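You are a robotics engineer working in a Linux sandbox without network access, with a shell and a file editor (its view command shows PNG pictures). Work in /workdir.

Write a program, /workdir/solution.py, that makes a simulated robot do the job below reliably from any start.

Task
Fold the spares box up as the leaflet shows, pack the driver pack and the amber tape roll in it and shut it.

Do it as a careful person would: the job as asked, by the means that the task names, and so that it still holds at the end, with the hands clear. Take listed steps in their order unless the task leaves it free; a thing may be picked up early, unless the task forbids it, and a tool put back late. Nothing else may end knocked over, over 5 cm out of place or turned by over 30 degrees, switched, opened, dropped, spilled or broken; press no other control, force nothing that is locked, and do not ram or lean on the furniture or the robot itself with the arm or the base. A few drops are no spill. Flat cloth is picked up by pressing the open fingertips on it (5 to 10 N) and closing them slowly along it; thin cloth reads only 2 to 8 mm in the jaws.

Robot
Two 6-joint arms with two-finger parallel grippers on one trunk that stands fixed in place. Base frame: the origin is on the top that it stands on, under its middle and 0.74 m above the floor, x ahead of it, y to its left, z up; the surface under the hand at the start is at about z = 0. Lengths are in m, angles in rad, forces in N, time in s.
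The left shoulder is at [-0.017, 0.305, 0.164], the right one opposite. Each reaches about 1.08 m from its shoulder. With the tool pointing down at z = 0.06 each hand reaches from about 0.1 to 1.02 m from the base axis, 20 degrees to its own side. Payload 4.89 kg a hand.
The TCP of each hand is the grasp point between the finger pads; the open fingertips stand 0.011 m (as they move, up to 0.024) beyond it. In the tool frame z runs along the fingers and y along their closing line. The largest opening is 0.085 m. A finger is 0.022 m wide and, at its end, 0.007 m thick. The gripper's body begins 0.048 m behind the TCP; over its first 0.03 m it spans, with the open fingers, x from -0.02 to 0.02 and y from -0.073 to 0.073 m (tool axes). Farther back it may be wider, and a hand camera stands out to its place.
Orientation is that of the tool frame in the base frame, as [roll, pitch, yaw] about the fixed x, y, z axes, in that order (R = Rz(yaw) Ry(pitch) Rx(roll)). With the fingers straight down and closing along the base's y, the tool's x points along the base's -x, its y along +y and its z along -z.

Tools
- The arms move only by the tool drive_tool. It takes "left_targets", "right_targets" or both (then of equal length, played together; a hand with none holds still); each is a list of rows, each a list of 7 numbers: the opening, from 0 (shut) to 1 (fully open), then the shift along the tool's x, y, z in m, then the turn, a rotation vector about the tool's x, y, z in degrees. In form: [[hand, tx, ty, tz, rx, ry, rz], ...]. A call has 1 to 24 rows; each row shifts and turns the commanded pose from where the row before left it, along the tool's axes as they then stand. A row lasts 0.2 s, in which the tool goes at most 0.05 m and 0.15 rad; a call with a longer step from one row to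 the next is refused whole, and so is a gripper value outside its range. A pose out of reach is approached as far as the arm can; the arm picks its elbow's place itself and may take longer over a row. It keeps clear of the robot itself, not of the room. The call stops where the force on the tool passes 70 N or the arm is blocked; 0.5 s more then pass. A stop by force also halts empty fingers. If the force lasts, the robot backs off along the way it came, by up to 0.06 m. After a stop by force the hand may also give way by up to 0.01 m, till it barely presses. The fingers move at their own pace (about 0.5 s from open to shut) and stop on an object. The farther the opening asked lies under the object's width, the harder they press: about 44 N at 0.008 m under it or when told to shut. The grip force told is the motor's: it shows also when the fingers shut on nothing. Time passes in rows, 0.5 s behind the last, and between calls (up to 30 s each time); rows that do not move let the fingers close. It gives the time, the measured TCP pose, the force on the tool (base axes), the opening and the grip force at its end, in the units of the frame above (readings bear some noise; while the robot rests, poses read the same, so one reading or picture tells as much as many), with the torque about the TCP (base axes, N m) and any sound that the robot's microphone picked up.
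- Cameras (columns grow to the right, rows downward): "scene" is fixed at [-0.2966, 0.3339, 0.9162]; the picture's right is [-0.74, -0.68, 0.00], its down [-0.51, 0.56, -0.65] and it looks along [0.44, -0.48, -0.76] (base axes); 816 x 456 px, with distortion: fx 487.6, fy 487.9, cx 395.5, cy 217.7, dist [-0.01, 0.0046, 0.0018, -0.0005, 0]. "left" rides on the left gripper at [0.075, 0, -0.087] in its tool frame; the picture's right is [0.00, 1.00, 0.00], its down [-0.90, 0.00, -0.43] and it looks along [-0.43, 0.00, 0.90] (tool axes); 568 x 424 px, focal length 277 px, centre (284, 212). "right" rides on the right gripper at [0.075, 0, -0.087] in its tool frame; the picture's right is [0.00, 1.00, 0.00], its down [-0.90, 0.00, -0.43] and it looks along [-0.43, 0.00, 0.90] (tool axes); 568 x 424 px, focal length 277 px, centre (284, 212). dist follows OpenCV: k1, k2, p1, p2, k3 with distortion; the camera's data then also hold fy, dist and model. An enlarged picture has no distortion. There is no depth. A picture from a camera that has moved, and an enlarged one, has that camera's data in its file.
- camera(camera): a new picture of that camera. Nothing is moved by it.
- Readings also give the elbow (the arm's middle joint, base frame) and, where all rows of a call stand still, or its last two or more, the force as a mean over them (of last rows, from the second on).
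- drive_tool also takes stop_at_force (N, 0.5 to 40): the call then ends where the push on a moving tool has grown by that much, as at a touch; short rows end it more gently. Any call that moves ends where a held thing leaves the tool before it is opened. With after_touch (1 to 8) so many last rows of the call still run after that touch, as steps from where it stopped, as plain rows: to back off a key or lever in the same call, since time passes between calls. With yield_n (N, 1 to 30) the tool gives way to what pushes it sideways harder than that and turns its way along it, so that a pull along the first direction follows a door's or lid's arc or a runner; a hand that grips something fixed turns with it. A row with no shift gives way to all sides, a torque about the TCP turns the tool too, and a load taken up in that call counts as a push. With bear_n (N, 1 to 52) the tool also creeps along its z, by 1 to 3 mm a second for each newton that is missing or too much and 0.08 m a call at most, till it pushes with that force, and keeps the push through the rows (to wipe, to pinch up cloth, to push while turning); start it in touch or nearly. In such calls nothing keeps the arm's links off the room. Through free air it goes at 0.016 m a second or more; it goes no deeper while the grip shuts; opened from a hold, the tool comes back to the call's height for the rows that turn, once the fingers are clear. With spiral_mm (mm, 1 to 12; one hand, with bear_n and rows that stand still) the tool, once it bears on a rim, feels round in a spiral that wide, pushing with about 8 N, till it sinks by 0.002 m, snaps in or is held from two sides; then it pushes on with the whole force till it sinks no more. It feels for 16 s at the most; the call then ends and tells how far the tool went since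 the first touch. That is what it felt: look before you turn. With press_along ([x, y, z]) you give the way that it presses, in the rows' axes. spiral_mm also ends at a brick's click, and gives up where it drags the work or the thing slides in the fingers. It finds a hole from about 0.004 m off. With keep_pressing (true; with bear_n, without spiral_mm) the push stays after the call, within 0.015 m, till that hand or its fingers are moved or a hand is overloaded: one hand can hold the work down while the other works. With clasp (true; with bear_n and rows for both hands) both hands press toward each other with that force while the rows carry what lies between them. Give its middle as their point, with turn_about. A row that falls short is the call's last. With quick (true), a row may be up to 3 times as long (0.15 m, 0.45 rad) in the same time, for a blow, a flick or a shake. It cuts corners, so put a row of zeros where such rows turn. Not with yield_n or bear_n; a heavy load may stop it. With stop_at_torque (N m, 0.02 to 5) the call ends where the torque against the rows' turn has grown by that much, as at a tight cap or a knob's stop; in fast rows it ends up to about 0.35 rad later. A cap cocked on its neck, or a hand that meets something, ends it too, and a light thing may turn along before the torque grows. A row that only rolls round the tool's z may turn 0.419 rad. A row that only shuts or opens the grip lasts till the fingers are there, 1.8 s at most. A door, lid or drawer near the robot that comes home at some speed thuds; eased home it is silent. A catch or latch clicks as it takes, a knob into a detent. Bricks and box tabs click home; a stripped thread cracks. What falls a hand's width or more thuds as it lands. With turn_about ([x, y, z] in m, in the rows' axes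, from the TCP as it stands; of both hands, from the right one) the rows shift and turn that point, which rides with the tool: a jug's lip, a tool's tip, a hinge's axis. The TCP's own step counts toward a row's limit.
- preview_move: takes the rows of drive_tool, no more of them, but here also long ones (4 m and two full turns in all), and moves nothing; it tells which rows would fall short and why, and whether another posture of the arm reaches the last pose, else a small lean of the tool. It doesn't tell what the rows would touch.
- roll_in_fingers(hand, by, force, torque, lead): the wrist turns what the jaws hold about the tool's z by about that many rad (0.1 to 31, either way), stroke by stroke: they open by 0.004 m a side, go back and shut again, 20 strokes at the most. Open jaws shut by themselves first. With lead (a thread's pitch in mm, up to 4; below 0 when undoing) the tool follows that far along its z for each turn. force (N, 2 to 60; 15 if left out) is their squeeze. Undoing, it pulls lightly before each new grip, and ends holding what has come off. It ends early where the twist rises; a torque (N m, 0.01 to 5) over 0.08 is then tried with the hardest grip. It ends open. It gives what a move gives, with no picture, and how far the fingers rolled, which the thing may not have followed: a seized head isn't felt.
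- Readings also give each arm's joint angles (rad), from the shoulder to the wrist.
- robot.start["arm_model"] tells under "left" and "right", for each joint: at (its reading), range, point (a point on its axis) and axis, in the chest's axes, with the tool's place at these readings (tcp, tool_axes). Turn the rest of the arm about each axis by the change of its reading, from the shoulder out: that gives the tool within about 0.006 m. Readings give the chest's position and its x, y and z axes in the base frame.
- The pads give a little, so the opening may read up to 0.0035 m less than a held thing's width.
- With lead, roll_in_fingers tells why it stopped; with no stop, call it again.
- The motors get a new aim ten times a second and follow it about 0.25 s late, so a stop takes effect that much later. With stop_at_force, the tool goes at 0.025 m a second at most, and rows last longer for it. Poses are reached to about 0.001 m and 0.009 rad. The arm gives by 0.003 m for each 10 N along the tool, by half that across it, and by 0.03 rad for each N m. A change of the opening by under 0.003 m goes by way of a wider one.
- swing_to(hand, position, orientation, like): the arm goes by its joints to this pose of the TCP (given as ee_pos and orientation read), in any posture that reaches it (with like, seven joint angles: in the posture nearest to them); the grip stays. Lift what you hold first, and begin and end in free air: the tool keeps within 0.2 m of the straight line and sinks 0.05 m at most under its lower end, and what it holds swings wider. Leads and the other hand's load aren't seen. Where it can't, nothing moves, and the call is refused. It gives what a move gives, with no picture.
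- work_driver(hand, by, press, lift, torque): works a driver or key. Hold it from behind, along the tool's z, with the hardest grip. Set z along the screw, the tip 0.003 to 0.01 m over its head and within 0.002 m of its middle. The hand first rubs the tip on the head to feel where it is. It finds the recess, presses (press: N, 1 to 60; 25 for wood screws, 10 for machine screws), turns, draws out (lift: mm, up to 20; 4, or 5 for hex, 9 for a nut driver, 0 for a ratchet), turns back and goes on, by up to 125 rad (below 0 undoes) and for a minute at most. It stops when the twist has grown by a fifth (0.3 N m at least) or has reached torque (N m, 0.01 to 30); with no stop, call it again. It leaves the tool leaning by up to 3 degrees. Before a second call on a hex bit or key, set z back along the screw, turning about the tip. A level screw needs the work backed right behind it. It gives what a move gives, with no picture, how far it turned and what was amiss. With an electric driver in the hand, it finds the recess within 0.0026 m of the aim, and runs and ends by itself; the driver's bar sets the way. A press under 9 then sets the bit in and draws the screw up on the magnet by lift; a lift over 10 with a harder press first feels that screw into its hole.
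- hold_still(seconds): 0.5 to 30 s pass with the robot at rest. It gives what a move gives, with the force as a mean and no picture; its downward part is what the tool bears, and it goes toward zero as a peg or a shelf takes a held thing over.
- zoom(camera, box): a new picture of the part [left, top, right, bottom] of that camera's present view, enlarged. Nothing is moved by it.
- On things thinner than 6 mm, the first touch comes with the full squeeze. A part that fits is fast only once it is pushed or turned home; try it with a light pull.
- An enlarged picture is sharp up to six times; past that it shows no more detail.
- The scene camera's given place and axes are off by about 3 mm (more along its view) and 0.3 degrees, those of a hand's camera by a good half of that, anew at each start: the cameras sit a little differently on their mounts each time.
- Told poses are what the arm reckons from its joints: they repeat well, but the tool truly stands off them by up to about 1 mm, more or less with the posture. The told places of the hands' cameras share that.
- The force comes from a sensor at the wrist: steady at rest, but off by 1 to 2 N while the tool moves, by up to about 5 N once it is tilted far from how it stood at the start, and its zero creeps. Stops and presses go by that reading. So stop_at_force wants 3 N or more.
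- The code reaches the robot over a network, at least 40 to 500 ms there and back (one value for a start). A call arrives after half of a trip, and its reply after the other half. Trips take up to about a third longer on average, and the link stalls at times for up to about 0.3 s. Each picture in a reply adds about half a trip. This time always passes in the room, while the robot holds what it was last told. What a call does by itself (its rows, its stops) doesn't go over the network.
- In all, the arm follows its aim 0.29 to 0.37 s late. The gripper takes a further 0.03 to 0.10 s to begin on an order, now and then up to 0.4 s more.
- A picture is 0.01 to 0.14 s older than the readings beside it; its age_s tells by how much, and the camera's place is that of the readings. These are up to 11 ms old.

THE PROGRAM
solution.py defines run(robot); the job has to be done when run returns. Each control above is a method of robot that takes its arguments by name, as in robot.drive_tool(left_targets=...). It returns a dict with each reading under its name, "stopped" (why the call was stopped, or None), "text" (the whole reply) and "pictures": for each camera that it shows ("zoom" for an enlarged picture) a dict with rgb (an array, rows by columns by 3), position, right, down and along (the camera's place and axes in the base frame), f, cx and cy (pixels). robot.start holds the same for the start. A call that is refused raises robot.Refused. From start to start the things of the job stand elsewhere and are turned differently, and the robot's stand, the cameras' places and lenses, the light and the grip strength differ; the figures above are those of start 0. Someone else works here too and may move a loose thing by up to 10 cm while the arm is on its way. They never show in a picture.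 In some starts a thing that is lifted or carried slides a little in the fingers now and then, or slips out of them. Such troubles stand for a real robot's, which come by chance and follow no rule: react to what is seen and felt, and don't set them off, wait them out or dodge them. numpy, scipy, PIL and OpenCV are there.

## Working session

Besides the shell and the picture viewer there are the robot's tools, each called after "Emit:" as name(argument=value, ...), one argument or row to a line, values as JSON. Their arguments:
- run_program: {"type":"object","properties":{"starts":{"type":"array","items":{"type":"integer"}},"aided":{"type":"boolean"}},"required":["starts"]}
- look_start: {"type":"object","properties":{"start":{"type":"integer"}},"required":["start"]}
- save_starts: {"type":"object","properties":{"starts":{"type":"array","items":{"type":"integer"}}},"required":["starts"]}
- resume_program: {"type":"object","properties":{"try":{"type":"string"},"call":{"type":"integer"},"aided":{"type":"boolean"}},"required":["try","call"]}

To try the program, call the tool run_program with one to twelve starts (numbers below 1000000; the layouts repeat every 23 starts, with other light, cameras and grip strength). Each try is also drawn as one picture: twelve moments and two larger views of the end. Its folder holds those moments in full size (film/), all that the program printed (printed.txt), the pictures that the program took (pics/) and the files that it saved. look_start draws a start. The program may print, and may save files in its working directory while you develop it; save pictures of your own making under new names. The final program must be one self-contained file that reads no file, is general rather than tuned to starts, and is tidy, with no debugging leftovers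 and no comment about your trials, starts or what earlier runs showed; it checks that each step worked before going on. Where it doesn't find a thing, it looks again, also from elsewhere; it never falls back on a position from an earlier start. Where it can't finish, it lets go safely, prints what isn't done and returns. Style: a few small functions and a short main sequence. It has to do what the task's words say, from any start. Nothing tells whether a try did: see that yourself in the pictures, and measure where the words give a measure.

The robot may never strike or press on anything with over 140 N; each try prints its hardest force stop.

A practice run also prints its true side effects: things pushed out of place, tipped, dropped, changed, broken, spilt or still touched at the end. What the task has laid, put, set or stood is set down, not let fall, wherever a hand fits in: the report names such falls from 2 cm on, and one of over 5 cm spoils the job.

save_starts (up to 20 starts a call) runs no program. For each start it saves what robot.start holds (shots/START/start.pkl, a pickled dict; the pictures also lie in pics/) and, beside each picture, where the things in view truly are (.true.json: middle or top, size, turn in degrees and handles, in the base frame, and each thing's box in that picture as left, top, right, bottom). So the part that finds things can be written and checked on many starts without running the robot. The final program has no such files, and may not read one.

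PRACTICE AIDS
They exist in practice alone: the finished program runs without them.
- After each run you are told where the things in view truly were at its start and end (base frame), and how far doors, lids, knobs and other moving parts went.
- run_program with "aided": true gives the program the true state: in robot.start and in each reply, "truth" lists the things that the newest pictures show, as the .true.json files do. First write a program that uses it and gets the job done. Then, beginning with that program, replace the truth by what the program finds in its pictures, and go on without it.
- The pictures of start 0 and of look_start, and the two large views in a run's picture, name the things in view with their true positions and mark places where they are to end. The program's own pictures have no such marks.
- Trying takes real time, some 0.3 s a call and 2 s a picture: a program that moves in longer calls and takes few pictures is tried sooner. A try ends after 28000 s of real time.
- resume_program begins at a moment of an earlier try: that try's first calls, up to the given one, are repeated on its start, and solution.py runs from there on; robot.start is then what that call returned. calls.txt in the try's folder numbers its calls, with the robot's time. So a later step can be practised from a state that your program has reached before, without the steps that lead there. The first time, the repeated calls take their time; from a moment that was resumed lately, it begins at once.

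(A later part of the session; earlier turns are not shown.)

```bash
cd /workdir; cat src/e_strokes.py
```

```text
# ---------------------------------------------------------------- strokes
# A stroke is a list of legs (poses in the blank's frame, metres a row); a leg without poses is a
# pause in seconds, BREAK parts its phases, and FEEL sets the push on the blank's front edge by the
# force sensor. Each function lists the ways to do its job, for the planner to choose from.

HOVER, WALL_TOP, FRONT_FACE = 0.085, 0.0539, -0.0832
BREAK, FEEL = ([], 0), ([], 0.5)
GENTLY = 0.0016     # metres a row where the fingers meet something hard


def phases(stroke):
    return [list(legs) for is_break, legs in itertools.groupby(stroke, lambda leg: leg is BREAK) if not is_break]


def touch_pose(point, R, push, gap=0.0):
    """The pose that puts the fingertips' foremost corner or edge along `push` at the point."""
    ahead = R.T @ push
    ahead = np.where(abs(ahead) > 0.05, np.sign(ahead), 0)
    corner = [ahead[0] * FINGER_WIDE / 2, ahead[1] * (gap / 2 + FINGER_THICK), tip_depth(gap)]
    return np.asarray(point) - R @ corner, R, gap


def tip_pose(point, R, gap=0.0):
    """The pose that has the point between the fingertips."""
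    return np.asarray(point) - tip_depth(gap) * R[:, 2], R, gap


def above(pose, height=HOVER):
    return shifted(pose, max(height + tip_depth(pose[2]) - pose[0][2], 0) * Z)


def arc(crease, way, radius, degrees):
    return crease + radius * (np.cos(np.radians(degrees)) * way + np.sin(np.radians(degrees)) * Z)


def sprung(degrees):
    """About where a crease comes to rest after it was folded this far."""
    return max(0.6 * (degrees - 15), 0)


def press_stroke(pose, depth=0.01):
    """Stands the shut fingers on the card and bears on it; then lets go."""
    near, clear = shifted(pose, 0.01 * Z), shifted(pose, 0.01 * Z - 0.08 * pose[1][:, 2])
    return [([clear, near], 0.04), ([shifted(pose, -depth * Z)], GENTLY), BREAK, ([near], 0.004), ([clear], 0.04)]


def hold_strokes(spots, *shapes):
    """Ways to hold the blank down at one of these spots, clear of the panels in these shapes."""
    raised = np.concatenate([box_spheres((0, 0, 0), folds, 0.009) for folds in shapes])
    leans = [(0, 0)] + [(22, toward) for toward in range(0, 360, 45)]
    for (x, y), (lean, toward), yaw in itertools.product(spots, leans, range(0, 360, 90)):
        stroke = press_stroke(touch_pose([x, y, CARD], down(toward + yaw, lean, toward), -Z))
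        if gaps(hand_spheres(fine_steps(stroke[0][0][:1] + stroke[1][0], 0.02, 1)[:-1]), raised).min() > 0.005:
            yield stroke


def pry_legs(crease, way, length, R, upto, push=0.007):
    """Pushes on a flat panel's edge and takes it up by friction, so that it stays off the table."""
    at = lambda point: touch_pose(point - 0.003 * Z, R, -way)
    outside = at(crease + (length + 0.006) * way)
    rise = [at(arc(crease, way, length - push, a)) for a in np.linspace(0, upto, 7)]
    return [([above(outside), shifted(outside, 0.007 * Z)], 0.04), ([outside], 0.001), (rise[:1] * 3, GENTLY),
            (rise, 0.004), ([at(crease + (length + 0.006) * way + 0.8 * length * Z)], 0.012)]


def carry_legs(crease, way, length, R, upto):
    """Gets under the edge of a panel that stands off the table and takes it over to `upto`."""
    def at(a):
        face = CARD / 2 * (np.sin(np.radians(a)) * way - np.cos(np.radians(a)) * Z)
        tip = arc(crease, way, length - 0.002, a) - 0.01 * Z if a < 90 else arc(crease, way, length - 0.012, a)
        return touch_pose(np.maximum(tip + face, [-1, -1, 0.003]), R, -way)

    outside = touch_pose(crease + (length + 0.006) * way + 0.0015 * Z, R, -way)
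    over = [at(a) for a in np.linspace(np.degrees(0.012 / length), upto, 2 + int(upto / 13))]
    back = [shifted(at(a), 0.004 * way) for a in np.linspace(upto - 20, sprung(upto) - 8, 4)]
    return [([outside], 0.03), (over + over[-1:], 0.01), (back + [above(shifted(back[-1], 0.008 * way))], 0.03)]


def fold_strokes(name, folds, upto, pause):
    """Ways to overbend a side wall, a wing or the flap."""
    _, crease, way, outline = PANELS[name]
    length = ((outline - crease) @ way).max()
    for along, flip in itertools.product((-0.02, 0.02), (0, 180)):
        R, at = down(np.degrees(np.arctan2(way[1], way[0])) + flip), crease + along * abs(np.cross(way, Z))
        catch, over, back = carry_legs(at, way, length, R, upto)
        begin = pry_legs(at, way, length, R, 55) if folds.get(name, 0) < 15 else [([above(catch[0][0])], 0.04)]
        yield begin + [catch, over, ([], pause), back]


def ear_strokes(name, folds, upto, pause):
    """Ways to overbend an ear, pushing low and far out so that its wall stays up, and to set that square again."""
    _, crease, way, _ = PANELS[name]
    corners = np.array([[x * 0.011, y * 0.012, z] for x in (-1, 1) for y in (-1, 1) for z in (-0.006, -0.022)])
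    for yaw in range(0, 360, 45):
        R, path = down(yaw), []
        for a in [-18, *np.linspace(5, upto, 12), upto - 35, sprung(upto) + 10, sprung(upto) - 20]:
            frame, shift = panel_frame(name, {**folds, name: a})
            outward = -frame[:, 2]
            spot = frame @ (crease * [0.945, 1, 1] + 0.044 * way - CARD / 2 * Z) + shift
            ahead, level = -corners @ R.T @ outward, outward * [1, 1, 0]
            along = np.average(corners @ R.T @ frame @ way, weights=np.exp(ahead / 0.002))
            path.append(tip_pose(spot + ahead.max() * level / (level @ level) - along * frame @ way, R))
        inward = -np.sign(crease[0]) * X
        beside, square = (touch_pose(0.8 * crease * Y + 0.04 * Z - out * inward, R, inward) for out in (0.115, 0.0885))
        yield [([above(path[0]), path[0]], 0.04), (path[1:-3], 0.016), ([], pause),
               (path[-3:] + [above(path[-1]), above(beside), beside], 0.04), ([square, square], 0.012), ([beside, above(beside)], 0.04)]


def on_inner(front, rim, inner, radius, yaw, lean=0, gap=0.0):
    """The pose with the inward finger on the inner wall's back, this far from its crease.
    With gap None the other finger is at the front wall."""
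    frame, shift = panel_frame("inner", {"front": front, "rim": rim, "inner": inner})
    tilt = turn(X, lean)
    profile = np.array([[0, 0, 0], [0, FINGER_THICK, 0], [0, 0.0125, 0.007]]) @ tilt.T
    pad = frame @ (PANELS["inner"][1] - radius * Y - CARD / 2 * Z) + shift - profile[np.argmax(profile @ frame[:, 2])]
    gap = (pad[1] - FRONT_FACE + 0.002) / tilt[1, 1] if gap is None else gap
    return tip_pose(pad - gap / 2 * tilt[:, 1], down(yaw, lean, -90), gap)


def hook_strokes():
    """Ways to raise the front wall, straddle the lower of its two top creases and kink that one."""
    crease, length = PANELS["front"][1], 0.1058
    for yaw in (0, 180):
        def astride(front, lean, gap, past=0.01):
            R = down(yaw, lean, 90)
            return tip_pose(folded("rim", {"front": front}, PANELS["rim"][1]) + past * R[:, 2], R, gap)

        over = [astride(30, -25, 0.06, -0.075), astride(25, -25, 0.06, -0.03), astride(65, -20, 0.04, -0.02),
                astride(68, -20, 0.025)]
        kink = [astride(front, lean, 0.011) for front, lean in [(68, -20), (60, -5), (50, 10)]]
        bend = [astride(front, lean, 0.011, -0.015) for front, lean in [(45, 10), (25, 20), (12, 32)]]
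        back = [astride(20, -5, 0.03, past) for past in (-0.015, -0.075)]
        pry = pry_legs(crease, -Y, length, down(yaw), 48, 0.0045)
        yield (pry[:3] + [FEEL] + pry[3:] + carry_legs(crease, -Y, length, down(yaw), 85)
               + [(over, 0.02), (kink, 0.008), (bend, 0.01), ([], 8), (back, 0.02)])


def tuck_strokes():
    """Ways to roll the inner wall over, pinch it to the front wall, rake its tabs to their slots and press them home."""
    for yaw in (0, 180):
        R = down(yaw)
        jaw = lambda gap: tip_pose([0, FRONT_FACE + gap / 2, 0.014], R, gap)
        raise_up = [on_inner(*at, 0.036, yaw, 30, 0.055) for at in [(5, 40, 0), (25, 50, 3), (45, 55, 5), (65, 58, 5), (85, 62, 5)]]
        roll = [on_inner(90, rim, inner, 0.033, yaw, lean, None) for rim, inner, lean in
                [(80, 6, 30), (90, 10, 30), (92, 25, 30), (92, 40, 26), (90, 55, 18), (90, 65, 8)]]
        shut, loose = shifted(jaw(0.01), 0, 0.0), shifted(jaw(0.01), 0, 0.03)
        rim = tip_pose([0, -0.076, WALL_TOP], R)
        yield [([shifted(raise_up[0], 0.05 * Z)] + raise_up, 0.012), *[([p], 0.008) for p in roll],
               ([jaw(gap) for gap in np.linspace(0.026, 0.01, 4)] + [shut, shut], 0.005),
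               ([shifted(shut, up * Z - out * Y) for out, up in [(0.003, 0.004), (0.007, 0.004), (0.007, 0), (0, 0), (0, -0.009)]], GENTLY),
               ([loose, loose, above(loose, 0.07), above(shut, 0.07), above(shut, 0.07), shifted(rim, 0.008 * Z)], 0.03),
               ([shifted(rim, -0.014 * Z)] * 2, GENTLY),
               ([shifted(rim, 0.004 * Z)], 0.004), ([above(rim)], 0.04)]


def loosen_strokes():
    """Ways to lift the lid by a wing, so that the back wall's crease gives before the lid's."""
    for side, yaw, lean in itertools.product((1, -1), (90, 270), (0, 20)):
        def at(back, gap):
            frame, shift = panel_frame("back", {"back": back})
            p, R, _ = tip_pose([side * 0.0818, 0.225, 0.02], down(yaw, lean, 90))
            return frame @ p + shift, frame @ R, gap
        yield [([above(at(0, 0.028)), at(0, 0.028)], 0.04), ([at(a, 0.0) for a in (0, *range(0, 43, 6))], 0.03),
               ([at(42, 0.028), shifted(at(42, 0.028), 0.04 * Z)], 0.03)]


def lid_strokes():
    """Ways for the hand at the back to raise the back wall and push the lid down, in stages."""
    R = down(90, 25, 90)
    behind = lambda y, z, lean: touch_pose([0, y, z], down(90, lean, 90), -Y)

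    def push(*angles):
        frames = [panel_frame("lid", {"back": 89, "lid": a}) for a in angles]
        return [touch_pose(frame @ (PANELS["lid"][1] + (0.07 if a < 62 else 0.048) * Y - CARD / 2 * Z) + shift, R,
                           -Y if a < 62 else Y - Z) for a, (frame, shift) in zip(angles, frames)]

    for lean in (0, -15):
        rise = [behind(y - 0.0004 * lean, z, lean) for y, z in
                [(0.315 - 0.0006 * lean, 0.006), (0.281, 0.004), (0.278, 0.017), (0.27, 0.043), (0.255, 0.075)]]
        rise += [behind(*at) for at in [(0.238, 0.104, lean / 2), (0.2, 0.135, 0), (0.15, 0.15, 5), (0.115, 0.13, 25), (0.0835, 0.122, 25)]]
        yield [([above(rise[0], 0.13), rise[0]], 0.04), (rise, 0.01), (push(10, 20, 30, 40, 50, 58), 0.01), BREAK,
               (push(65), 0.003), BREAK, (push(73, 82), 0.003), BREAK, ([above(push(82)[0], 0.12)], 0.02)]


def guide_strokes():
    """Ways for the hand at the front to hold the tray, steer the flap in and press the lid home."""
    R, upright = down(-90, 22, -90), down(-90, 8, -90)
    hold = press_stroke(shifted(tip_pose([0, FRONT_FACE, WALL_TOP], R), 0.004 * R[:, 0]), 0.009)
    guide = lambda *spots: [touch_pose([0, y, z], upright, Y) for y, z in spots]
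    on_lid = lambda *heights: [touch_pose([0, -0.053, WALL_TOP + z], R, -Z) for z in heights]
    yield hold[:-1] + [(guide((-0.11, 0.085)), 0.012), BREAK,
                       (guide((-0.088, 0.085), (-0.078, 0.078), (-0.07, 0.07), (-0.07, 0.06)), 0.005), BREAK,
                       (guide((-0.09, 0.062), (-0.09, 0.115)) + on_lid(0.06, 0.035), 0.01),
                       (on_lid(0.002), 0.004), ([], 10), BREAK, (on_lid(0.012), GENTLY), (on_lid(0.07), 0.02)]


def handle_strokes(folds):
    """Ways to pinch an upright wall, to slide the box by it."""
    walls = [([side * 0.0863, y, 0.025], 90) for side, name in ((-1, "side-"), (1, "side+"))
             if 70 < folds.get(name, 0) < 110 for y in (-0.04, 0.04)]
    if folds.get("inner", 0) > 80:
        walls.append(([0, -0.0783, 0.025], 0))
    for (spot, yaw), flip, lean in itertools.product(walls, (0, 180), (0, 25, -25)):
        shut = tip_pose(spot, down(yaw + flip, lean, yaw))
        loose = shifted(shut, 0, 0.04)
        if lean * spot[1] <= 0:
            yield [([above(loose), loose], 0.04), ([shut, shifted(shut, 0.001 * Z)], 0.01), BREAK,
                   ([shut, loose, above(loose)], 0.04)]


def grip_strokes(width, lean):
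    """Ways to reach for a low thing across its y axis, take it, set it down and let it go."""
    for yaw, sign in itertools.product((0, 180), (1, -1) if lean else [1]):
        firm = tip_pose([0, 0, 0.004 + FINGER_WIDE / 2 * np.sin(np.radians(lean))], down(yaw, sign * lean, yaw), width)
        wide, shut, loose = (shifted(firm, 0, gap) for gap in (width + 0.03, 0.0, width + 0.012))
        yield [([above(wide, 0.11), shifted(wide, 0.02 * Z)], 0.03), ([wide], 0.004), BREAK,
               ([shut, shut, above(shut, 0.075)], 0.02), BREAK,
               ([above(shut, 0.075), shifted(shut, 0.014 * Z)], 0.02), ([shifted(shut, 0.002 * Z)], GENTLY), BREAK,
               ([shifted(loose, 0.002 * Z)] * 2 + [above(loose, 0.11)], 0.03)]
```

```bash
cd /workdir; cat src/f_plan.py
```

```text
# ---------------------------------------------------------------- planning

# step -> (how far its panel is overbent, where it then rests, seconds that it is held to set, the least that will do)
BENDS = {"side": (149, 85, 28, 77), "front ear": (143, 82, 12, 55), "back ear": (155, 90, 12, 60),
         "wing": (162, 93, 12, 82), "flap": (134, 68, 0.5, 50)}
LOCKED = {"side-": 89.3, "side+": 89.3, "front ear-": 90, "front ear+": 90, "front": 89.5, "rim": 90, "inner": 89}
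SHUT = {"back": 88, "lid": 92, "flap": 88}
STAGES = [["side-", "side+"], ["front ear-", "front ear+", "back ear-", "back ear+"], ["hook"], ["tuck"],
          ["wing-", "wing+", "flap"], ["loosen"], [PACK, ROLL], ["shut"]]
BERTHS = {PACK: (0.031, 0.008, 0), ROLL: (-0.04, 0.0, 0)}      # in the box's frame
ROOMY, SNUG, TIGHT = 0.024, 0.017, 0.012
WORK_RADIUS = 0.66


def in_base(box, poses):
    spin = turn(Z, box[2])
    return [(spin @ p + [box[0], box[1], 0.0], spin @ R, gap) for p, R, gap in poses]


def berth(box, name):
    return np.array([*place(box, BERTHS[name])[:2], box[2]])


def after(step, folds):
    """The shape that a step is to leave."""
    if step.rstrip("+-") in BENDS:
        return {**folds, step: BENDS[step.rstrip("+-")][1]}
    return {**folds, **{"hook": {"front": 25, "rim": 55, "inner": 2}, "tuck": LOCKED, "loosen": {"back": 10},
                        "shut": SHUT}.get(step, {})}


def steps_left(rig):
    """Stage by stage, the steps that the box still needs, by its measured folds and the clicks of its tabs."""
    at = lambda *names: sum(rig.folds.get(name, 0) for name in names)
    done = {step: at(step) > BENDS[step.rstrip("+-")][3] for step in CREASES if step.rstrip("+-") in BENDS}
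    for mark in "-+":
        done["side" + mark] |= done["front ear" + mark] or done["back ear" + mark]
    done["tuck"] = rig.clicks >= 2 and at("front") > 78
    done["hook"] = at("front") > 12 and at("rim", "inner") > 28
    done["loosen"] = at("back") > 3
    done.update({name: name in rig.packed for name in BERTHS})
    done["shut"] = at("back") > 80 and at("back", "lid") > 174 and at("flap") > 75
    stages = [[step for step in stage if not done[step]] for stage in STAGES]
    return [stage for stage in stages if stage]


def ways_to(step, folds):
    """The strokes for the working hand and those for the helping hand."""
    kind, side = step.rstrip("+-"), 1 if step.endswith("+") else -1
    if kind == "shut":
        return list(lid_strokes()), list(guide_strokes())
    if kind in ("hook", "tuck", "loosen"):
        strokes = {"hook": hook_strokes, "tuck": tuck_strokes, "loosen": loosen_strokes}[kind]()
        spots = [(0, -0.01)] if kind == "loosen" else [(0, 0.045), (0, 0.115)]
        return list(strokes), list(hold_strokes(spots, folds))
    upto = BENDS[kind][0] + 4 * (folds.get(step, 0) > 50)
    end = -1 if kind == "front ear" else 1
    spots = {"side": [(-side * 0.05, -0.025), (-side * 0.05, 0.025)], "flap": [(0, 0.175), (0, 0.2)],
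             "wing": [(-side * 0.045, 0.18), (-side * 0.045, 0.25)]}.get(kind, [(-side * 0.03, -end * 0.04), (0, -end * 0.115)])
    strokes = (ear_strokes if "ear" in kind else fold_strokes)(step, folds, upto, BENDS[kind][2])
    return list(strokes), list(hold_strokes(spots, folds, {**folds, step: upto}))


class Choice:
    """Strokes to choose from, with their key poses stacked for checking them all at once."""

    def __init__(self, strokes):
        self.strokes = strokes
        keys = [key_poses(stroke) for stroke in strokes]
        count = max(map(len, keys), default=0)
        keys = [poses + poses[-1:] * (count - len(poses)) for poses in keys]
        self.places, self.axes = (np.array([[pose[i] for pose in poses] for poses in keys]) for i in (0, 1))
        self.gap = max((pose[2] for poses in keys for pose in poses), default=0.0)

    def check(self, hand, box, room):
        """Of the strokes in reach: their numbers, first joint angles, spheres and clearance."""
        q = joints_for(hand, place(box, self.places), turn(Z, box[2]) @ self.axes)
        usable = np.flatnonzero(abs(q[..., 5] - q[:, :1, 5]).max(1) < np.pi)
        spheres = arm_spheres(hand, q[usable], self.gap)
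        return usable, q[usable, 0], spheres, room.arm_gaps(spheres).min(-1)


def key_poses(stroke):
    """The first pose of a stroke and those others that differ enough to be checked each."""
    poses = [pose for leg, _ in stroke for pose in leg]
    ends = np.array([np.r_[p, p - TOOL * R[:, 2]] for p, R, _ in poses])
    apart, keys = cdist(ends, ends), [0]
    while apart[keys].min(0).max() > 0.035:
        keys.append(apart[keys].min(0).argmax())
    return [poses[i] for i in keys]


def pair_up(rig, box, works, helps, enough=None):
    """The clearest pairing of a working and a helping stroke: (clearance, working hand, its stroke, the other's).
    With `enough`, the first one that is so clear."""
    best, best_score = (-1.0, None, None, None), -1.0
    for hand in HANDS:
        numbers, starts, spheres, clear = works.check(hand, box, rig.room)
        if not (clear >= (enough or TIGHT)).any():
            continue
        mates, mate_starts, mate_spheres, mate_clear = helps.check(other(hand), box, rig.room)
        mate_effort = abs(mate_starts - rig.joints(other(hand))).sum(1)
        for i in np.flatnonzero(clear >= (enough or TIGHT)):
            cost = 0.0012 * (mate_effort + abs(starts[i] - rig.joints(hand)).sum())
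            limit = np.minimum(mate_clear, min(clear[i], ROOMY))
            hopeful = np.flatnonzero((limit >= (enough or TIGHT)) & (limit - cost > best_score))
            for pose in spheres[i, ::-1]:
                limit[hopeful] = np.minimum(limit[hopeful], gaps(mate_spheres[hopeful], pose).min(-1))
                hopeful = hopeful[limit[hopeful] >= (enough or TIGHT)]
            for j in hopeful:
                if limit[j] - cost[j] > best_score:
                    best, best_score = (limit[j], hand, works.strokes[numbers[i]], helps.strokes[mates[j]]), limit[j] - cost[j]
            if enough and best[1]:
                return best
    return best


def rehearsal():
    """For each step: the strokes of both hands and the card that stands or sweeps above the table."""
    folds, steps = {}, {}
    for stage in (stage for stage in STAGES if PACK not in stage):
        for step in stage:
            shape = folds
            for sibling in stage:
                shape = shape if sibling == step else after(sibling, shape)
            moving = {"hook": "front", "tuck": "front", "loosen": "back", "shut": "back"}.get(step, step)
            swept = [box_spheres((0, 0, 0), {**shape, moving: a}, 0.03, 0.003) for a in (10, 45, 90)]
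            steps[step] = (*map(Choice, ways_to(step, shape)), np.concatenate(swept))
        folds = after(step, shape)
    return steps


STEPS = rehearsal()


def moved(box, spheres):
    return np.c_[place(box, spheres[:, :3]), spheres[:, 3]]


def card_room(rig, box, card):
    """How clear the card's spheres are of the room, the robot's feet and the table's edge, with the box here."""
    card = moved(box, card)
    return min(on_map(rig.room.to_edge, box) - 0.05, gaps(card[card[:, 2] > CARD], FEET), rig.room.gaps(card),
               WORK_RADIUS - np.hypot(card[:, 0], card[:, 1]).max())


def step_fits(rig, box, step, enough):
    """Whether the step can be done with the box here, with so much clearance."""
    if step in BERTHS:
        return solo(rig, list(grip_strokes(SIZES[step][1], 0)), [berth(box, step)])[0] > enough
    works, helps, swept = STEPS[step]
    pressed = PANELS["lid" if step.rstrip("+-") in ("wing", "flap") else "floor"][3]
    return (on_map(rig.room.to_edge, place(box, pressed)).min() > enough - TIGHT and card_room(rig, box, swept) > enough - 0.006
            and pair_up(rig, box, works, helps, enough)[1] is not None)


def steps_that_fit(rig, box, stages, enough):
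    """How many of the steps to come can be done with the box here."""
    count = 0
    for stage in stages:
        fit = sum(step_fits(rig, box, step, enough) for step in stage)
        count += fit
        if fit < len(stage):
            break
    return count


def slides(rig, stages, turning):
    """Ways (lists of places) along which the box could slide, those to the most useful places first."""
    card, weight = box_spheres((0, 0, 0), rig.folds, 0.04, 0), np.array([1, 1, 0.003])
    places, rooms, parents = rig.box[None], [min(card_room(rig, rig.box, card), TIGHT)], [0]
    for _ in range(2500 if turning else 700):
        wish = rig.random.uniform([0.03, -0.3, rig.box[2] - 90 * turning], [0.42, 0.3, rig.box[2] + 90 * turning])
        apart = np.linalg.norm((places - wish) * weight, axis=1)
        near = apart.argmin()
        new = places[near] + (wish - places[near]) * min(0.02 / apart[near], 1)
        room = min(card_room(rig, new, card), TIGHT)
        if room >= rooms[near]:
            places, rooms, parents = np.vstack([places, new]), rooms + [room], parents + [near]
    effort = np.linalg.norm((places - rig.box) * weight, axis=1)
    for enough in (ROOMY, SNUG):
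        found = []
        for i in np.argsort(effort * rig.random.uniform(0.02, 1, len(places))):
            count = steps_that_fit(rig, places[i], stages, enough)
            found += [(count - 5 * effort[i], i)] if count else []
            if len(found) == 100:
                break
        for _, i in sorted(found, reverse=True):
            way = [i]
            while way[0]:
                way.insert(0, parents[way[0]])
            yield straightened(places[way], weight, lambda box: card_room(rig, box, card) >= TIGHT)


def straightened(way, weight, is_clear):
    """The way with its detours cut, in even steps."""
    result, i = [way[0]], 0
    while i < len(way) - 1:
        for j in range(len(way) - 1, i, -1):
            leg = np.linspace(way[i], way[j], 2 + int(np.linalg.norm((way[j] - way[i]) * weight) / 0.02))[1:]
            if j == i + 1 or all(map(is_clear, leg)):
                break
        result, i = result + list(leg), j
    return np.array(result)


def solo(rig, strokes, way):
    """The hand and stroke that stay clearest with the box at each place of the way: (clearance, hand, stroke)."""
    choice, options = Choice(strokes), []
    for hand in HANDS:
        clear, joints = np.full((len(way), len(strokes)), -1.0), np.zeros((len(way), len(strokes), 6))
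        mate = arm_spheres(other(hand), joints_for(other(hand), *ASIDE[other(hand)][:2]), 0.0)
        for row, angles, box in zip(clear, joints, way):
            usable, q, spheres, room = choice.check(hand, box, rig.room)
            row[usable], angles[usable] = np.minimum(room, gaps(spheres, mate).min(-1)), q
        clear = np.where(abs(np.diff(joints[..., 5], axis=0)).max(0, initial=0) < 2, clear.min(0), -1.0)
        score = np.minimum(clear, 0.04) - 0.002 * abs(joints[0] - rig.joints(hand)).sum(1)
        options.append((score.max(), clear[score.argmax()], hand, strokes[score.argmax()]))
    return max(options, key=lambda option: option[0])[1:]


def viewpoints(hand):
    """Poses to look from: places, axes, joint angles and the arm's spheres."""
    grid = np.array(list(itertools.product(np.arange(0.08, 0.5, 0.06), np.arange(-0.72, 0.35, 0.07), (0.25, 0.36), range(0, 360, 45))))
    places, axes = grid[:, :3] * MIRROR[hand], np.array([down(yaw) for yaw in grid[:, 3]])
    q = joints_for(hand, places, axes)
    usable = ~np.isnan(q).any(1)
    return places[usable], axes[usable], q[usable], arm_spheres(hand, q[usable], 0.0)


VIEWPOINTS = {hand: viewpoints(hand) for hand in HANDS}


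def watch_poses(rig, points, whim=0.0):
    """For both hands, poses that together show the points from near by; `whim` mixes chance in."""
    sides = []
    for hand in HANDS:
        places, axes, q, spheres = VIEWPOINTS[hand]
        eyes = places + axes @ CAMERA_PLACE
        rays = (points - eyes[:, None]) @ axes @ CAMERA_AXES.T
        u, v = rays[..., 0] / rays[..., 2], rays[..., 1] / rays[..., 2]
        sight = ((abs(u) < 0.92) & (abs(v) < 0.68) & ~behind_fingers(u, v + 0.05, 0.0)) / np.linalg.norm(rays, axis=-1) ** 0.5
        cost = 0.02 * abs(q - rig.joints(hand)).max(1) + whim * rig.random.random(len(q))
        best = np.argsort(cost - sight.mean(1) + 9 * (rig.room.arm_gaps(spheres) < 0.03))[:250]
        best = best[rig.room.arm_gaps(spheres[best]) >= 0.03]
        free = [~screened(eyes[i], points, np.r_[FEET, spheres[i, TRUNK_LINKS]]) for i in best]
        sides.append((best, sight[best] * free, cost[best]))
    (lefts, a, cost_a), (rights, b, cost_b) = sides
    score = (np.maximum(a[:, None], b) + 0.3 * np.minimum(a[:, None], b)).mean(-1) - cost_a[:, None] - cost_b
    for i, j in zip(*np.unravel_index(np.argsort(-score, axis=None), score.shape)):
        picks = dict(zip(HANDS, (lefts[i], rights[j])))
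        if gaps(*(VIEWPOINTS[hand][3][k] for hand, k in picks.items())) > 0.04:
            return {hand: (VIEWPOINTS[hand][0][k], VIEWPOINTS[hand][1][k], 0.0) for hand, k in picks.items()}
    return ASIDE
```

```bash
cd /workdir; cat src/g_job.py
```

```text
# ---------------------------------------------------------------- looking

SURVEY = [((0.38, -0.25), 60), ((0.38, -0.15), 120), ((0.38, -0.25), -30), ((0.22, -0.2), -90), ((0.2, -0.15), 180)]


def look_round(rig):
    """Views from high over the table. Poses that take an elbow out wait till the walls have been seen."""
    views = []
    for hand in HANDS:
        rig.drive(hand, [shifted(above(rig.aim[hand], 0.41), 0, 0.0)])
    for spot, yaw in SURVEY:
        poses = {hand: (np.r_[spot, 0.45] * MIRROR[hand], down(yaw * MIRROR[hand][1]), 0.0) for hand in HANDS}
        rig.gather({hand: pose for hand, pose in poses.items()
                    if rig.room.gaps(arm_spheres(hand, joints_for(hand, *pose[:2]), 0.0)[5:]) > 0.02})
        views += snap(rig)
        if len(views) >= 4:
            rig.room.walls = [side * (table_end(views, side * Y, 0.48) or 1.0) for side in (-1, 1)]
    return views


def survey(rig):
    """Finds the blank, the table's extent and what else stands on it."""
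    views, room = look_round(rig), rig.room
    rig.box = find_blank(views, {})
    for view in views:
        view.layers["other card"][ndimage.binary_dilation(view.silhouette(box_solids(rig.box, {}))[::2, ::2], iterations=5)] = -1
    room.leaflet = find(views, "leaflet")
    for view in views:
        view.hide_leaflet(room.leaflet)
    behind, ahead = table_end(views, -X, 0.03) or 0.07, table_end(views, X, 0.03) or FARTHEST_AHEAD
    x, y = MAP[..., 0], MAP[..., 1]
    room.to_edge = np.minimum.reduce([x + behind, ahead - x, y - room.walls[0], room.walls[1] - y])
    clutter = ndimage.binary_opening(seen_at(views, "other card", MAP + CLUTTER_TOP / 2 * Z) > 0.3, np.ones((15, 15)))
    clutter[0, 0] = True
    room.to_clutter = CELL * ndimage.distance_transform_edt(~clutter)
    room.bare = ndimage.binary_erosion(seen_at(views, "grey", MAP) > 0, np.ones((17, 17)))
    views += look(rig)
    calibrate(rig, views)
    for name in SIZES:
        locate(rig, name, views)


def look(rig, *other_shapes):
    """Brings both cameras over the box and measures its place and its folds; gives the views."""
    shapes, views = [rig.folds, *other_shapes], []
    for count in range(4):
        rig.gather(watch_poses(rig, box_spheres(rig.box, rig.folds, 0.1, 0)[:, :3], 0.3 * count))
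        views += snap(rig)
        guesses = [rig.box] + [find_blank(views, shape) for shape in shapes[:2] if count]
        fits = [measure_box(views, guess, shapes + [{}] * (count > 1)) for guess in guesses]
        box, folds = max(fits, key=lambda fit: agreement(views, *fit))
        if agreement(views, box, folds) > 0.92 - 0.04 * count:
            rig.box, rig.folds = box, folds
            return views
    raise Failed("the box isn't seen in a shape that it can have")


def locate(rig, name, views):
    """Notes where a loose thing is; if these views don't show it, looks from elsewhere."""
    around = rig.items.get(name, rig.box)
    for count in range(8):
        if (pose := find(views, name)) is not None:
            rig.items[name] = pose
            return
        reach = np.linspace(-1, 1, 7) * (0.05 + 0.08 * count)
        rig.gather(watch_poses(rig, place(around, lattice(reach, reach)), 0.3 * count))
        views = snap(rig)
    raise Failed(f"the {name} isn't found")


# ---------------------------------------------------------------- the loose things

EDGE_PUSH, ARM_STIFFNESS = 12.0, 3200.0     # N, N/m


def start_of(frame, stroke):
    return in_base(frame, stroke[0][0])[0]


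def perform(rig, hand, frame, legs):
    for leg in legs:
        poses, amount = leg
        rig.drive(hand, in_base(frame, poses), amount) if poses else rig.wait(amount)
        if leg is FEEL:
            outward = heading(frame[2] - 90)
            frame = frame + outward * (rig.force(hand) @ outward - EDGE_PUSH) / ARM_STIFFNESS


def back_off(rig):
    """Lets go and lifts both hands clear of the work."""
    for hand in sorted(HANDS, key=lambda hand: -rig.aim[hand][0][2]):
        loose = (*rig.measured(hand), min(rig.opening(hand) + 0.012, FULL_OPEN))
        if loose[0][2] < 0.15:
            with contextlib.suppress(Failed):
                rig.drive(hand, [loose, above(loose, 0.14)], 0.012)


def plan_carry(rig, name, source, targets):
    """How to take a thing to the first target that allows it (hand, stroke, its frames at both ends), or None."""
    things = rig.obstacles(but=name)
    spins = np.arange(0, 180, 30) - source[2] if name == ROLL else [0]
    for enough, target, lean in itertools.product((ROOMY, 0.006), targets, (0, 15, 30)):
        options = []
        for spin, flip in itertools.product(spins, (0, 180)):
            ends = [np.add(source, [0, 0, spin]), np.add(target, [0, 0, flip])]
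            strokes = [stroke for stroke in grip_strokes(SIZES[name][1], lean) if all(
                gaps(hand_spheres(in_base(end, phase[0][0])), things).min() > 0 for end, phase in zip(ends, phases(stroke)[::3]))]
            options += [(*solo(rig, strokes, ends), *ends)] if strokes else []
        best = max(options, key=lambda option: min(option[0], 0.04), default=[-1])
        if best[0] >= enough:
            return best[1:]
    return None


def carry(rig, name, targets):
    """Picks a thing up, sets it down at one of the targets and looks where it has ended."""
    for _ in range(4):
        if not (plan := plan_carry(rig, name, rig.items[name], targets)):
            raise Failed(f"the {name} can't be reached")
        hand, stroke, source, target = plan
        rig.gather({hand: start_of(source, stroke)})
        locate(rig, name, snap(rig, [hand]))
        off = rig.items[name] - source
        off[2] = wrap(2 * off[2]) / 2 if name == PACK else 0
        if np.linalg.norm(off * [1, 1, 0.001]) < 0.01 and np.allclose(rig.aim[hand][0], start_of(source, stroke)[0], atol=0.003):
            break
    else:
        raise Failed(f"the {name} doesn't stay put")
    reach, take, lower, let_go = phases(stroke)
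    held = lambda: abs(rig.opening(hand) - SIZES[name][1]) < 0.008
    perform(rig, hand, source + off, reach + take)
    del rig.items[name]
    if not (held() and rig.travel(hand, start_of(target, lower))):
        target = source + off
    rig.items[name] = target
    if rig.opening(hand) > 0.006:
        perform(rig, hand, target, lower + let_go)
    locate(rig, name, snap(rig, [hand]))


def free_spots(rig, name, busy, appeal):
    """Places for a thing on the bare table, clear of the busy spheres; those of most appeal first."""
    spots = MAP[::8, ::8][rig.room.bare[::8, ::8] & (rig.room.to_edge[::8, ::8] > 0.07)]
    balls = np.c_[spots, np.full(len(spots), 0.045)][:, None]
    taken = np.r_[FEET, rig.obstacles(but=name), busy, box_spheres(rig.box, rig.folds, 0.04, 0)]
    balls = balls[(np.minimum(rig.room.gaps(balls), gaps(balls, taken)) > 0.05) & (np.linalg.norm(spots, axis=1) < WORK_RADIUS + 0.05)]
    return [(*ball[0, :2], rig.items[name][2]) for ball in sorted(balls, key=appeal, reverse=True)][:90:3]


def clear_away(rig, busy):
    """Parks the loose things that lie within the busy spheres, well out to the side."""
    for name in list(rig.items) * 3:
        here = rig.items[name][:2]
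        if gaps(np.array([[*here, 0.0, 0.045]]), busy) < 0.012:
            appeal = lambda ball: min(gaps(ball, busy), 0.15) + min(abs(ball[0, 1]), 0.45) - 0.3 * np.linalg.norm(ball[0, :2] - here)
            carry(rig, name, free_spots(rig, name, busy, appeal))


def pack(rig, name):
    """Sets a thing down in the open box; if no hand reaches both, first takes it to where the other hand can."""
    targets = [berth(rig.box, name)]
    if not plan_carry(rig, name, rig.items[name], targets):
        spots = free_spots(rig, name, FEET, lambda ball: -np.linalg.norm(ball[0, :2] - rig.box[:2]))
        targets = [spot for spot in spots if plan_carry(rig, name, spot, targets)]
    carry(rig, name, targets)
    if (abs(local(rig.box, [*rig.items[name][:2], 0])) < [0.065, 0.055, 1]).all():
        del rig.items[name]
        rig.packed.add(name)


# ---------------------------------------------------------------- the box

def swept_by(frames, *strokes):
    poses = [pose for frame in frames for stroke in strokes for pose in in_base(frame, key_poses(stroke))]
    return hand_spheres(poses).reshape(-1, 4)


def confirm(rig, hands):
    """Makes sure that the box still lies where it was seen."""
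    box = fit_box(snap(rig, hands), rig.box, rig.folds, sizes=(16, 8, 4, 2))[1]
    if np.linalg.norm((box - rig.box) * [1, 1, 0.002]) > 0.008:
        raise Failed("the box has moved")


def slide_box(rig, stages):
    """Slides the box to where both hands can work on it."""
    handles = list(handle_strokes(rig.folds))
    strokes = handles or list(hold_strokes([(0, 0.05), (0.05, 0), (-0.05, 0), (0, -0.05), (0, 0.2)], rig.folds))
    for way in slides(rig, stages, bool(handles)):
        clear, hand, stroke = solo(rig, strokes, way)
        if clear > TIGHT:
            break
    else:
        raise Failed("there is no room to fold the box")
    clear_away(rig, np.concatenate([swept_by(way, stroke)] + [box_spheres(box, rig.folds, 0.04, 0) for box in way[1:]]))
    rig.gather({hand: start_of(rig.box, stroke)})
    confirm(rig, HANDS)
    take, let_go = phases(stroke)
    perform(rig, hand, rig.box, take)
    rig.drive(hand, [in_base(box, take[-1][0])[-1] for box in way], 0.015 if handles else 0.005, 0.06)
    rig.box = way[-1]
    perform(rig, hand, rig.box, let_go)


def fold(rig, step):
    """One hand holds the box while the other folds."""
    _, hand, stroke, hold = pair_up(rig, rig.box, *map(Choice, ways_to(step, rig.folds)))
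    if hand is None:
        raise Failed("the hands have no room")
    helper = other(hand)
    clear_away(rig, swept_by([rig.box], stroke))
    rig.gather({hand: start_of(rig.box, stroke), helper: start_of(rig.box, hold)})
    confirm(rig, HANDS)
    for helping, working in itertools.zip_longest(phases(hold), phases(stroke), fillvalue=[]):
        perform(rig, helper, rig.box, helping)
        perform(rig, hand, rig.box, working)
    rig.folds = after(step, rig.folds)


def attempt(rig, stages, tries):
    """Does the next step, or slides the box to where it can be done, and looks what has come of it."""
    step = next((step for step in stages[0] if step_fits(rig, rig.box, step, TIGHT + 0.001)), None)
    job, shapes = step or "room for " + stages[0][0], [rig.folds, after(step or "", rig.folds)]
    tries[job] += 1
    if tries[job] > (5 if step else 8):
        raise Failed(f"'{job}' didn't work out")
    try:
        if step is None:
            slide_box(rig, stages)
        elif step in BERTHS:
            pack(rig, step)
        else:
            fold(rig, step)
    except Failed as trouble:
        print(f"Looking again, as {trouble}.")
        back_off(rig)
    clicked_home = step == "tuck" and rig.clicks >= 2
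    views = look(rig, *[shape for shape in shapes if shape != rig.folds and not clicked_home])
    rig.items.update({name: pose for name in rig.items if (pose := find(views, name)) is not None})


def run(robot):
    rig, tries = Rig(robot), collections.Counter()
    try:
        survey(rig)
        while stages := steps_left(rig):
            attempt(rig, stages, tries)
    except (Failed, robot.Refused) as trouble:
        back_off(rig)
        print(f"Stopped, as {trouble}. Not done: {', '.join(sum(steps_left(rig), []))}.")
```

```bash
cd /workdir; cat src/d_vision.py
```

```text
# ---------------------------------------------------------------- pictures

CAMERA_PLACE = np.array([0.075, 0, -0.087])
CAMERA_AXES = np.array([[0, 1, 0], [-0.903, 0, -0.43], [-0.43, 0, 0.903]])
PACK, ROLL = "driver pack", "amber tape roll"
SIZES = {PACK: (0.072, 0.046, 0.018), ROLL: (0.054, 0.054, 0.016)}


def behind_fingers(u, v, gap):
    """Whether a hand's own fingers may cover the ray with these slopes to the right and down."""
    return v > np.where(abs(u) < 4 * gap - 0.06, 0.4, 0.05 + 0.7 * np.maximum(abs(u) - 0.1 - 5 * gap, 0))


def screened(eye, points, spheres):
    """Which points the spheres hide from the eye."""
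    rays, centres = points - eye, spheres[:, :3] - eye
    length = np.linalg.norm(rays, axis=-1, keepdims=True)
    ahead = rays / length @ centres.T
    nearest = np.clip(ahead, 0, length)
    return ((centres ** 2).sum(1) - 2 * nearest * ahead + nearest ** 2 < spheres[:, 3] ** 2).any(-1)


def sort_colours(rgb):
    """Layers that tell for each pixel, from -1 to 1, whether it is card, pack, roll or grey; and how light it is."""
    red, green, blue = np.moveaxis(np.log(cv2.GaussianBlur(rgb.astype(np.float32), (0, 0), 0.7) + 4), -1, 0)
    redness, yellowness = red - green, green - blue
    pale = (abs(redness - 0.03) < 0.11) & (abs(yellowness - 0.06) < 0.14) & (green > 4.4) & (rgb.max(2) < 250)
    redness -= np.median(np.r_[redness[pale], 0.04])
    yellowness -= np.median(np.r_[yellowness[pale], 0.1])
    layers = {"card": np.minimum(redness + yellowness - 0.22, 3 * redness - 0.15) / 0.1,
              PACK: np.minimum.reduce([-redness - 0.18, 0.12 - 0.1 * redness - abs(yellowness + 0.05), green - 3.2]) / 0.08,
              ROLL: (redness - 0.2) / 0.18,
              "grey": (0.12 - abs(redness) - abs(yellowness)) / 0.04,
              "cut edge": cv2.GaussianBlur(cv2.morphologyEx(green, cv2.MORPH_BLACKHAT, np.ones((9, 9))), (0, 0), 1)}
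    layers[PACK] = cv2.morphologyEx(layers[PACK], cv2.MORPH_CLOSE, np.ones((7, 7)))
    return {**{name: np.clip(layer, -1, 1) for name, layer in layers.items()}, "light": green}


class View:
    """A hand camera's picture. Its layers are 0 wherever the robot may be in the way."""

    def __init__(self, picture, offset, robot_spheres, gap):
        self.axes = np.array([picture[axis] for axis in ("right", "down", "along")])
        self.position, self.offset = np.array(picture["position"]), offset
        self.focal, self.centre = picture["f"], np.array([picture["cx"], picture["cy"]]) - 0.5
        self.layers = sort_colours(picture["rgb"])
        rows, columns = np.indices(picture["rgb"].shape[:2])
        slopes = np.dstack([(np.dstack([columns, rows]) - self.centre) / self.focal, np.ones_like(rows)])
        self.rays = slopes @ self.axes
        covered = screened(self.position, self.position + self.rays[2::4, 2::4], robot_spheres + [0, 0, 0, 0.008])
        self.hide(behind_fingers(slopes[..., 0], slopes[..., 1], gap) | (cv2.resize(np.uint8(covered), rows.shape[::-1]) > 0))
        self.hide(ndimage.binary_dilation(self.layers[PACK] > 0.5, iterations=3), ["card"])
        self.layers["other card"] = self.layers["card"].copy()

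    def hide(self, where, names=None):
        for name in names or self.layers:
            self.layers[name][where] = 0
        self.fine = np.int8(100 * cv2.resize(self.layers["card"], None, fx=2, fy=2))

    def hide_leaflet(self, leaflet):
        if leaflet is not None:
            corners = [[x, *yz] for x in (-0.215, 0.215) for yz in ((0, 0), LEAFLET_TOP, (LEAFLET_DEEP, 0))]
            points = place(leaflet, np.concatenate([np.linspace(a, b, 30) for a, b in itertools.combinations(corners, 2)]))
            ahead = points[(points - self.position) @ self.axes[2] > 0.03]
            self.hide(self.silhouette([ahead] if len(ahead) else [])[::2, ::2] > 0)

    def project(self, points):
        seen = (points - self.position) @ self.axes.T - self.offset
        return self.centre + self.focal * seen[..., :2] / np.maximum(seen[..., 2:], 0.01)

    def sample(self, name, points):
        pixels = np.float32(self.project(points))
        return cv2.remap(self.layers[name], pixels.reshape(len(pixels), -1, 2), None, cv2.INTER_NEAREST).reshape(pixels.shape[:-1])

    def silhouette(self, solids):
        """Convex solids drawn at twice the picture's size."""
        mask = np.zeros(2 * np.array(self.rays.shape[:2]), np.uint8)
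        for corners in solids:
            cv2.fillConvexPoly(mask, cv2.convexHull(np.int32(32 * self.project(corners) + 8)), 1, shift=4)
        return mask

    def match(self, solids):
        """How many pixels of card the solids cover, less the others."""
        return cv2.sumElems(self.fine * self.silhouette(solids).view(np.int8))[0] / 400

    def rim(self, solids):
        """The card layer's known values along the solids' outline, positive where they agree with it."""
        inside = self.silhouette(solids)[::2, ::2]
        band = lambda width: cv2.morphologyEx(inside, cv2.MORPH_GRADIENT, np.ones((width, width))) > 0
        values = (self.layers["card"] * (2.0 * inside - 1))[band(11) & ~band(5)]
        return values[values != 0]


def snap(rig, hands=HANDS):
    """Views from these hands' cameras, once the arms have settled."""
    rig.wait(0.5)
    views = [View(rig.robot.camera(camera=hand)["pictures"][hand], rig.offsets[hand],
                  np.r_[FEET, rig.spheres(hand)[:23], rig.spheres(other(hand))], rig.opening(hand)) for hand in hands]
    for view in views:
        view.hide_leaflet(rig.room.leaflet)
    return views


# ---------------------------------------------------------------- finding things

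def climb(score, best, moves, sizes):
    """Takes the moves, forward or back and in ever smaller sizes, as long as the score rises."""
    value = score(best)
    for size in sizes:
        before = None
        while before != value:
            before = value
            for move in np.r_[moves, -np.asarray(moves)] * size:
                while (trial := score(best + move)) > value:
                    best, value = best + move, trial
    return best, value


def seen_at(views, layer, points):
    """A layer's mean at each point over the views that show it; 0 where none does."""
    seen = np.array([view.sample(layer, points) for view in views])
    return seen.sum(0) / np.maximum((seen != 0).sum(0), 1)


def search(views, layer, points, weights, yaws):
    """For each sixth of the yaws, the place on the table at which the weighted points meet most of a layer."""
    levels, cells = np.round(points[:, 2], 2), MAP[::2, ::2]
    charts = {z: np.pad(np.float32(seen_at(views, layer, MAP + z * Z)), 90) for z in set(levels)}
    found = []
    for yaw in yaws:
        shifts = 90 + np.rint(place((0, 0, yaw), points) / CELL).astype(int)
        total = sum(float(weight) * charts[z][i:i + MAP.shape[0]:2, j:j + MAP.shape[1]:2]
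                    for (i, j, _), z, weight in zip(shifts, levels, weights))
        found.append((total.max(), *cells.reshape(-1, 3)[total.argmax(), :2], yaw))
    return [np.array(max(found[i:i + len(found) // 6])[1:]) for i in range(0, len(found), len(found) // 6)]


def lattice(xs, ys, z=0.0):
    return np.array(list(itertools.product(xs, ys, [z])))


def balanced(depth):
    """Weights for the contrast between the points inside a shape (depth over 0) and those outside."""
    inside, outside = np.clip(depth, 0, 1), np.clip(-depth, 0, 1)
    return inside / inside.sum() - outside / outside.sum()


def patterns():
    """thing -> (layer, points, weights, yaws to try, contrast that it must reach)."""
    drawings = [(x, up, 0) for x in (-0.15, -0.05, 0.05, 0.15) for up in (0.142, 0.227)] + [(-0.1, 0.05, 0), (0.1, 0.05, 0)]
    sheet = lattice(np.linspace(-0.2, 0.2, 25), np.linspace(0.005, 0.29, 20))
    drawn = 0.042 - cdist(sheet * [1, 1.7, 0], np.multiply(drawings, [1, 1.7, 0])).min(1)
    pack = lattice(np.linspace(-0.052, 0.052, 27), np.linspace(-0.04, 0.04, 21), 0.009)
    ring = np.array([radius * heading(a) + 0.013 * Z for radius in np.arange(0.008, 0.039, 0.002) for a in range(0, 360, 15)])
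    return {"leaflet": ("other card", sheet @ turn(X, -61), balanced(drawn / 0.01), range(0, 360, 4), 0.5),
            PACK: (PACK, pack, balanced((np.divide(SIZES[PACK], 2) - abs(pack))[:, :2].min(1) / 0.012), range(0, 180, 15), 0.7),
            ROLL: (ROLL, ring, balanced(1 - abs(np.hypot(*ring.T[:2]) - 0.0215) / 0.006), range(0, 30, 5), 0.5)}


PATTERNS = patterns()
PLACE_MOVES = np.diag([0.001, 0.001, 0.4])


def find(views, thing, near=None):
    """Where the leaflet, the pack or the roll is, anywhere or near a place; None if it isn't seen."""
    layer, points, weights, yaws, enough = PATTERNS[thing]

    def contrast(pose):
        seen = seen_at(views, layer, place(pose, points))
        return weights @ np.where(seen == 0, np.mean(np.r_[seen[seen != 0], 0]), seen)

    guesses = search(views, layer, points, weights, yaws) if near is None else [near]
    pose, value = max((climb(contrast, guess, PLACE_MOVES * [1, 1, 2], (8, 4, 2, 1)) for guess in guesses), key=lambda fit: fit[1])
    return pose if value > enough else None


def find_blank(views, folds):
    """Where the box lies, if it has this shape."""
    grid = lattice(np.arange(-0.17, 0.18, 0.02), np.arange(-0.23, 0.37, 0.02))
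    apart = cdist(grid[:, :2], box_spheres((0, 0, 0), folds, 0.008, 0)[:, :2]).min(1)
    guesses = search(views, "card", grid[apart < 0.04], np.where(apart < 0.007, 1.0, -1.0)[apart < 0.04], range(0, 360, 4))
    return max((fit_box(views, guess, folds)[1] for guess in guesses), key=lambda box: agreement(views, box, folds))


CREASES = list(PANELS)[1:]
SLABS = {name: np.r_[panel[3] - CARD / 2 * Z, panel[3] + CARD / 2 * Z] for name, panel in PANELS.items()}
EAR_TOPS = {name: np.linspace(*PANELS[name][3][1:3], 14)[3:] for name in PANELS if "ear" in name}


def box_solids(box, folds):
    return [place(box, folded(name, folds, slab)) for name, slab in SLABS.items()]


def box_score(views, box, folds):
    solids = box_solids(box, folds)
    score = sum(view.match(solids) for view in views)
    if min(folds.get("side-", 0), folds.get("side+", 0)) > 60:
        tops = place(box, np.concatenate([folded(name, folds, top) for name, top in EAR_TOPS.items()]))
        score += 40 * sum(view.sample("cut edge", tops).sum() for view in views)
    return score


def fit_box(views, box, folds, free=(), sizes=(8, 4, 2, 1, 0.5)):
    """Improves the box's place and the angles of the free creases: (score, place, folds)."""
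    start = np.r_[box, [folds.get(name, 0) for name in free]]
    unit = dict(zip(free, 1.5 * np.eye(len(start))[3:]))
    moves = [np.r_[move, np.zeros(len(free))] for move in PLACE_MOVES] + list(unit.values())
    moves += [unit[name] - unit[PANELS[name][0]] for name in free if PANELS[name][0] in free and PANELS[name][1][0] == 0]
    moves.append(moves[2] + np.r_[0.0008 * heading(box[2])[:2], np.zeros(len(start) - 2)])
    split = lambda state: (state[:3], {**folds, **dict(zip(free, state[3:]))})
    score = lambda state: box_score(views, *split(state)) - 1.5 * abs(state - start)[3:].sum() - 50 * np.maximum(-4 - state[3:], 0).sum()
    state, value = climb(score, start, np.array(moves), sizes)
    return value, *split(state)


def measure_box(views, box, shapes):
    """The box's place and folds, given about where it is and the shapes between which it may be."""
    angles = {name: [shape.get(name, 0) for shape in shapes] for name in CREASES}
    unsure = [name for name in CREASES if np.ptp(angles[name]) > 1]
    # Ears and the inner wall stand inside the outline; they are measured only where they are in doubt.
    free = [name for name in CREASES if "ear" not in name and (name in unsure or angles[name][0] > 3 and name not in ("rim", "inner"))]
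    fits = []
    for folds in shapes:
        _, at, _ = fit_box(views, box, folds, sizes=(16, 8, 4, 2, 1))
        for name in unsure:
            folds = max(({**folds, name: a} for a in (folds.get(name, 0), *np.arange(min(angles[name]), max(angles[name]) + 4, 8))),
                        key=lambda trial: box_score(views, at, trial) - 1.5 * abs(trial[name] - folds.get(name, 0)))
        fits.append(fit_box(views, at, folds, free, (4, 2, 1, 0.5)))
    return max(fits, key=lambda fit: fit[0])[1:]


def agreement(views, box, folds):
    """The share of the box's outline that the pictures bear out."""
    values = np.concatenate([view.rim(box_solids(box, folds)) for view in views])
    return (values > 0).sum() / (len(values) + 20)


def calibrate(rig, views):
    """Finds how far each camera sits off its told place, from views of the flat blank from all sides."""
    def score(state):
        rig.offsets["left"][:], rig.offsets["right"][:] = state[3:6], state[6:]
        return box_score(views, state[:3], {}) - 2e7 * (state[3:] ** 2).sum()

    state, _ = climb(score, np.r_[rig.box, np.zeros(6)], np.diag([0.001, 0.001, 0.4] + [0.001] * 6), (1, 0.5, 0.25))
    score(state)
    rig.box = state[:3]


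def table_end(views, way, nearest):
    """How far along a base axis the table reaches before something darker and grey begins, or None."""
    out, along = np.arange(nearest, 1.1, CELL), np.arange(-0.9, 0.9, CELL)
    points = out[:, None, None] * way + along[:, None] * np.cross(Z, way)
    votes = 0
    for view in views:
        light = np.where(view.sample("grey", points) > 0, view.sample("light", points), np.nan)
        votes = votes + (((light[:-12] - light[3:-9] > 0.12) & (light[12:] > 0)).sum(1) > 30)
    found = np.flatnonzero(votes >= 2)
    return out[found[0] + 2] if len(found) else None
```

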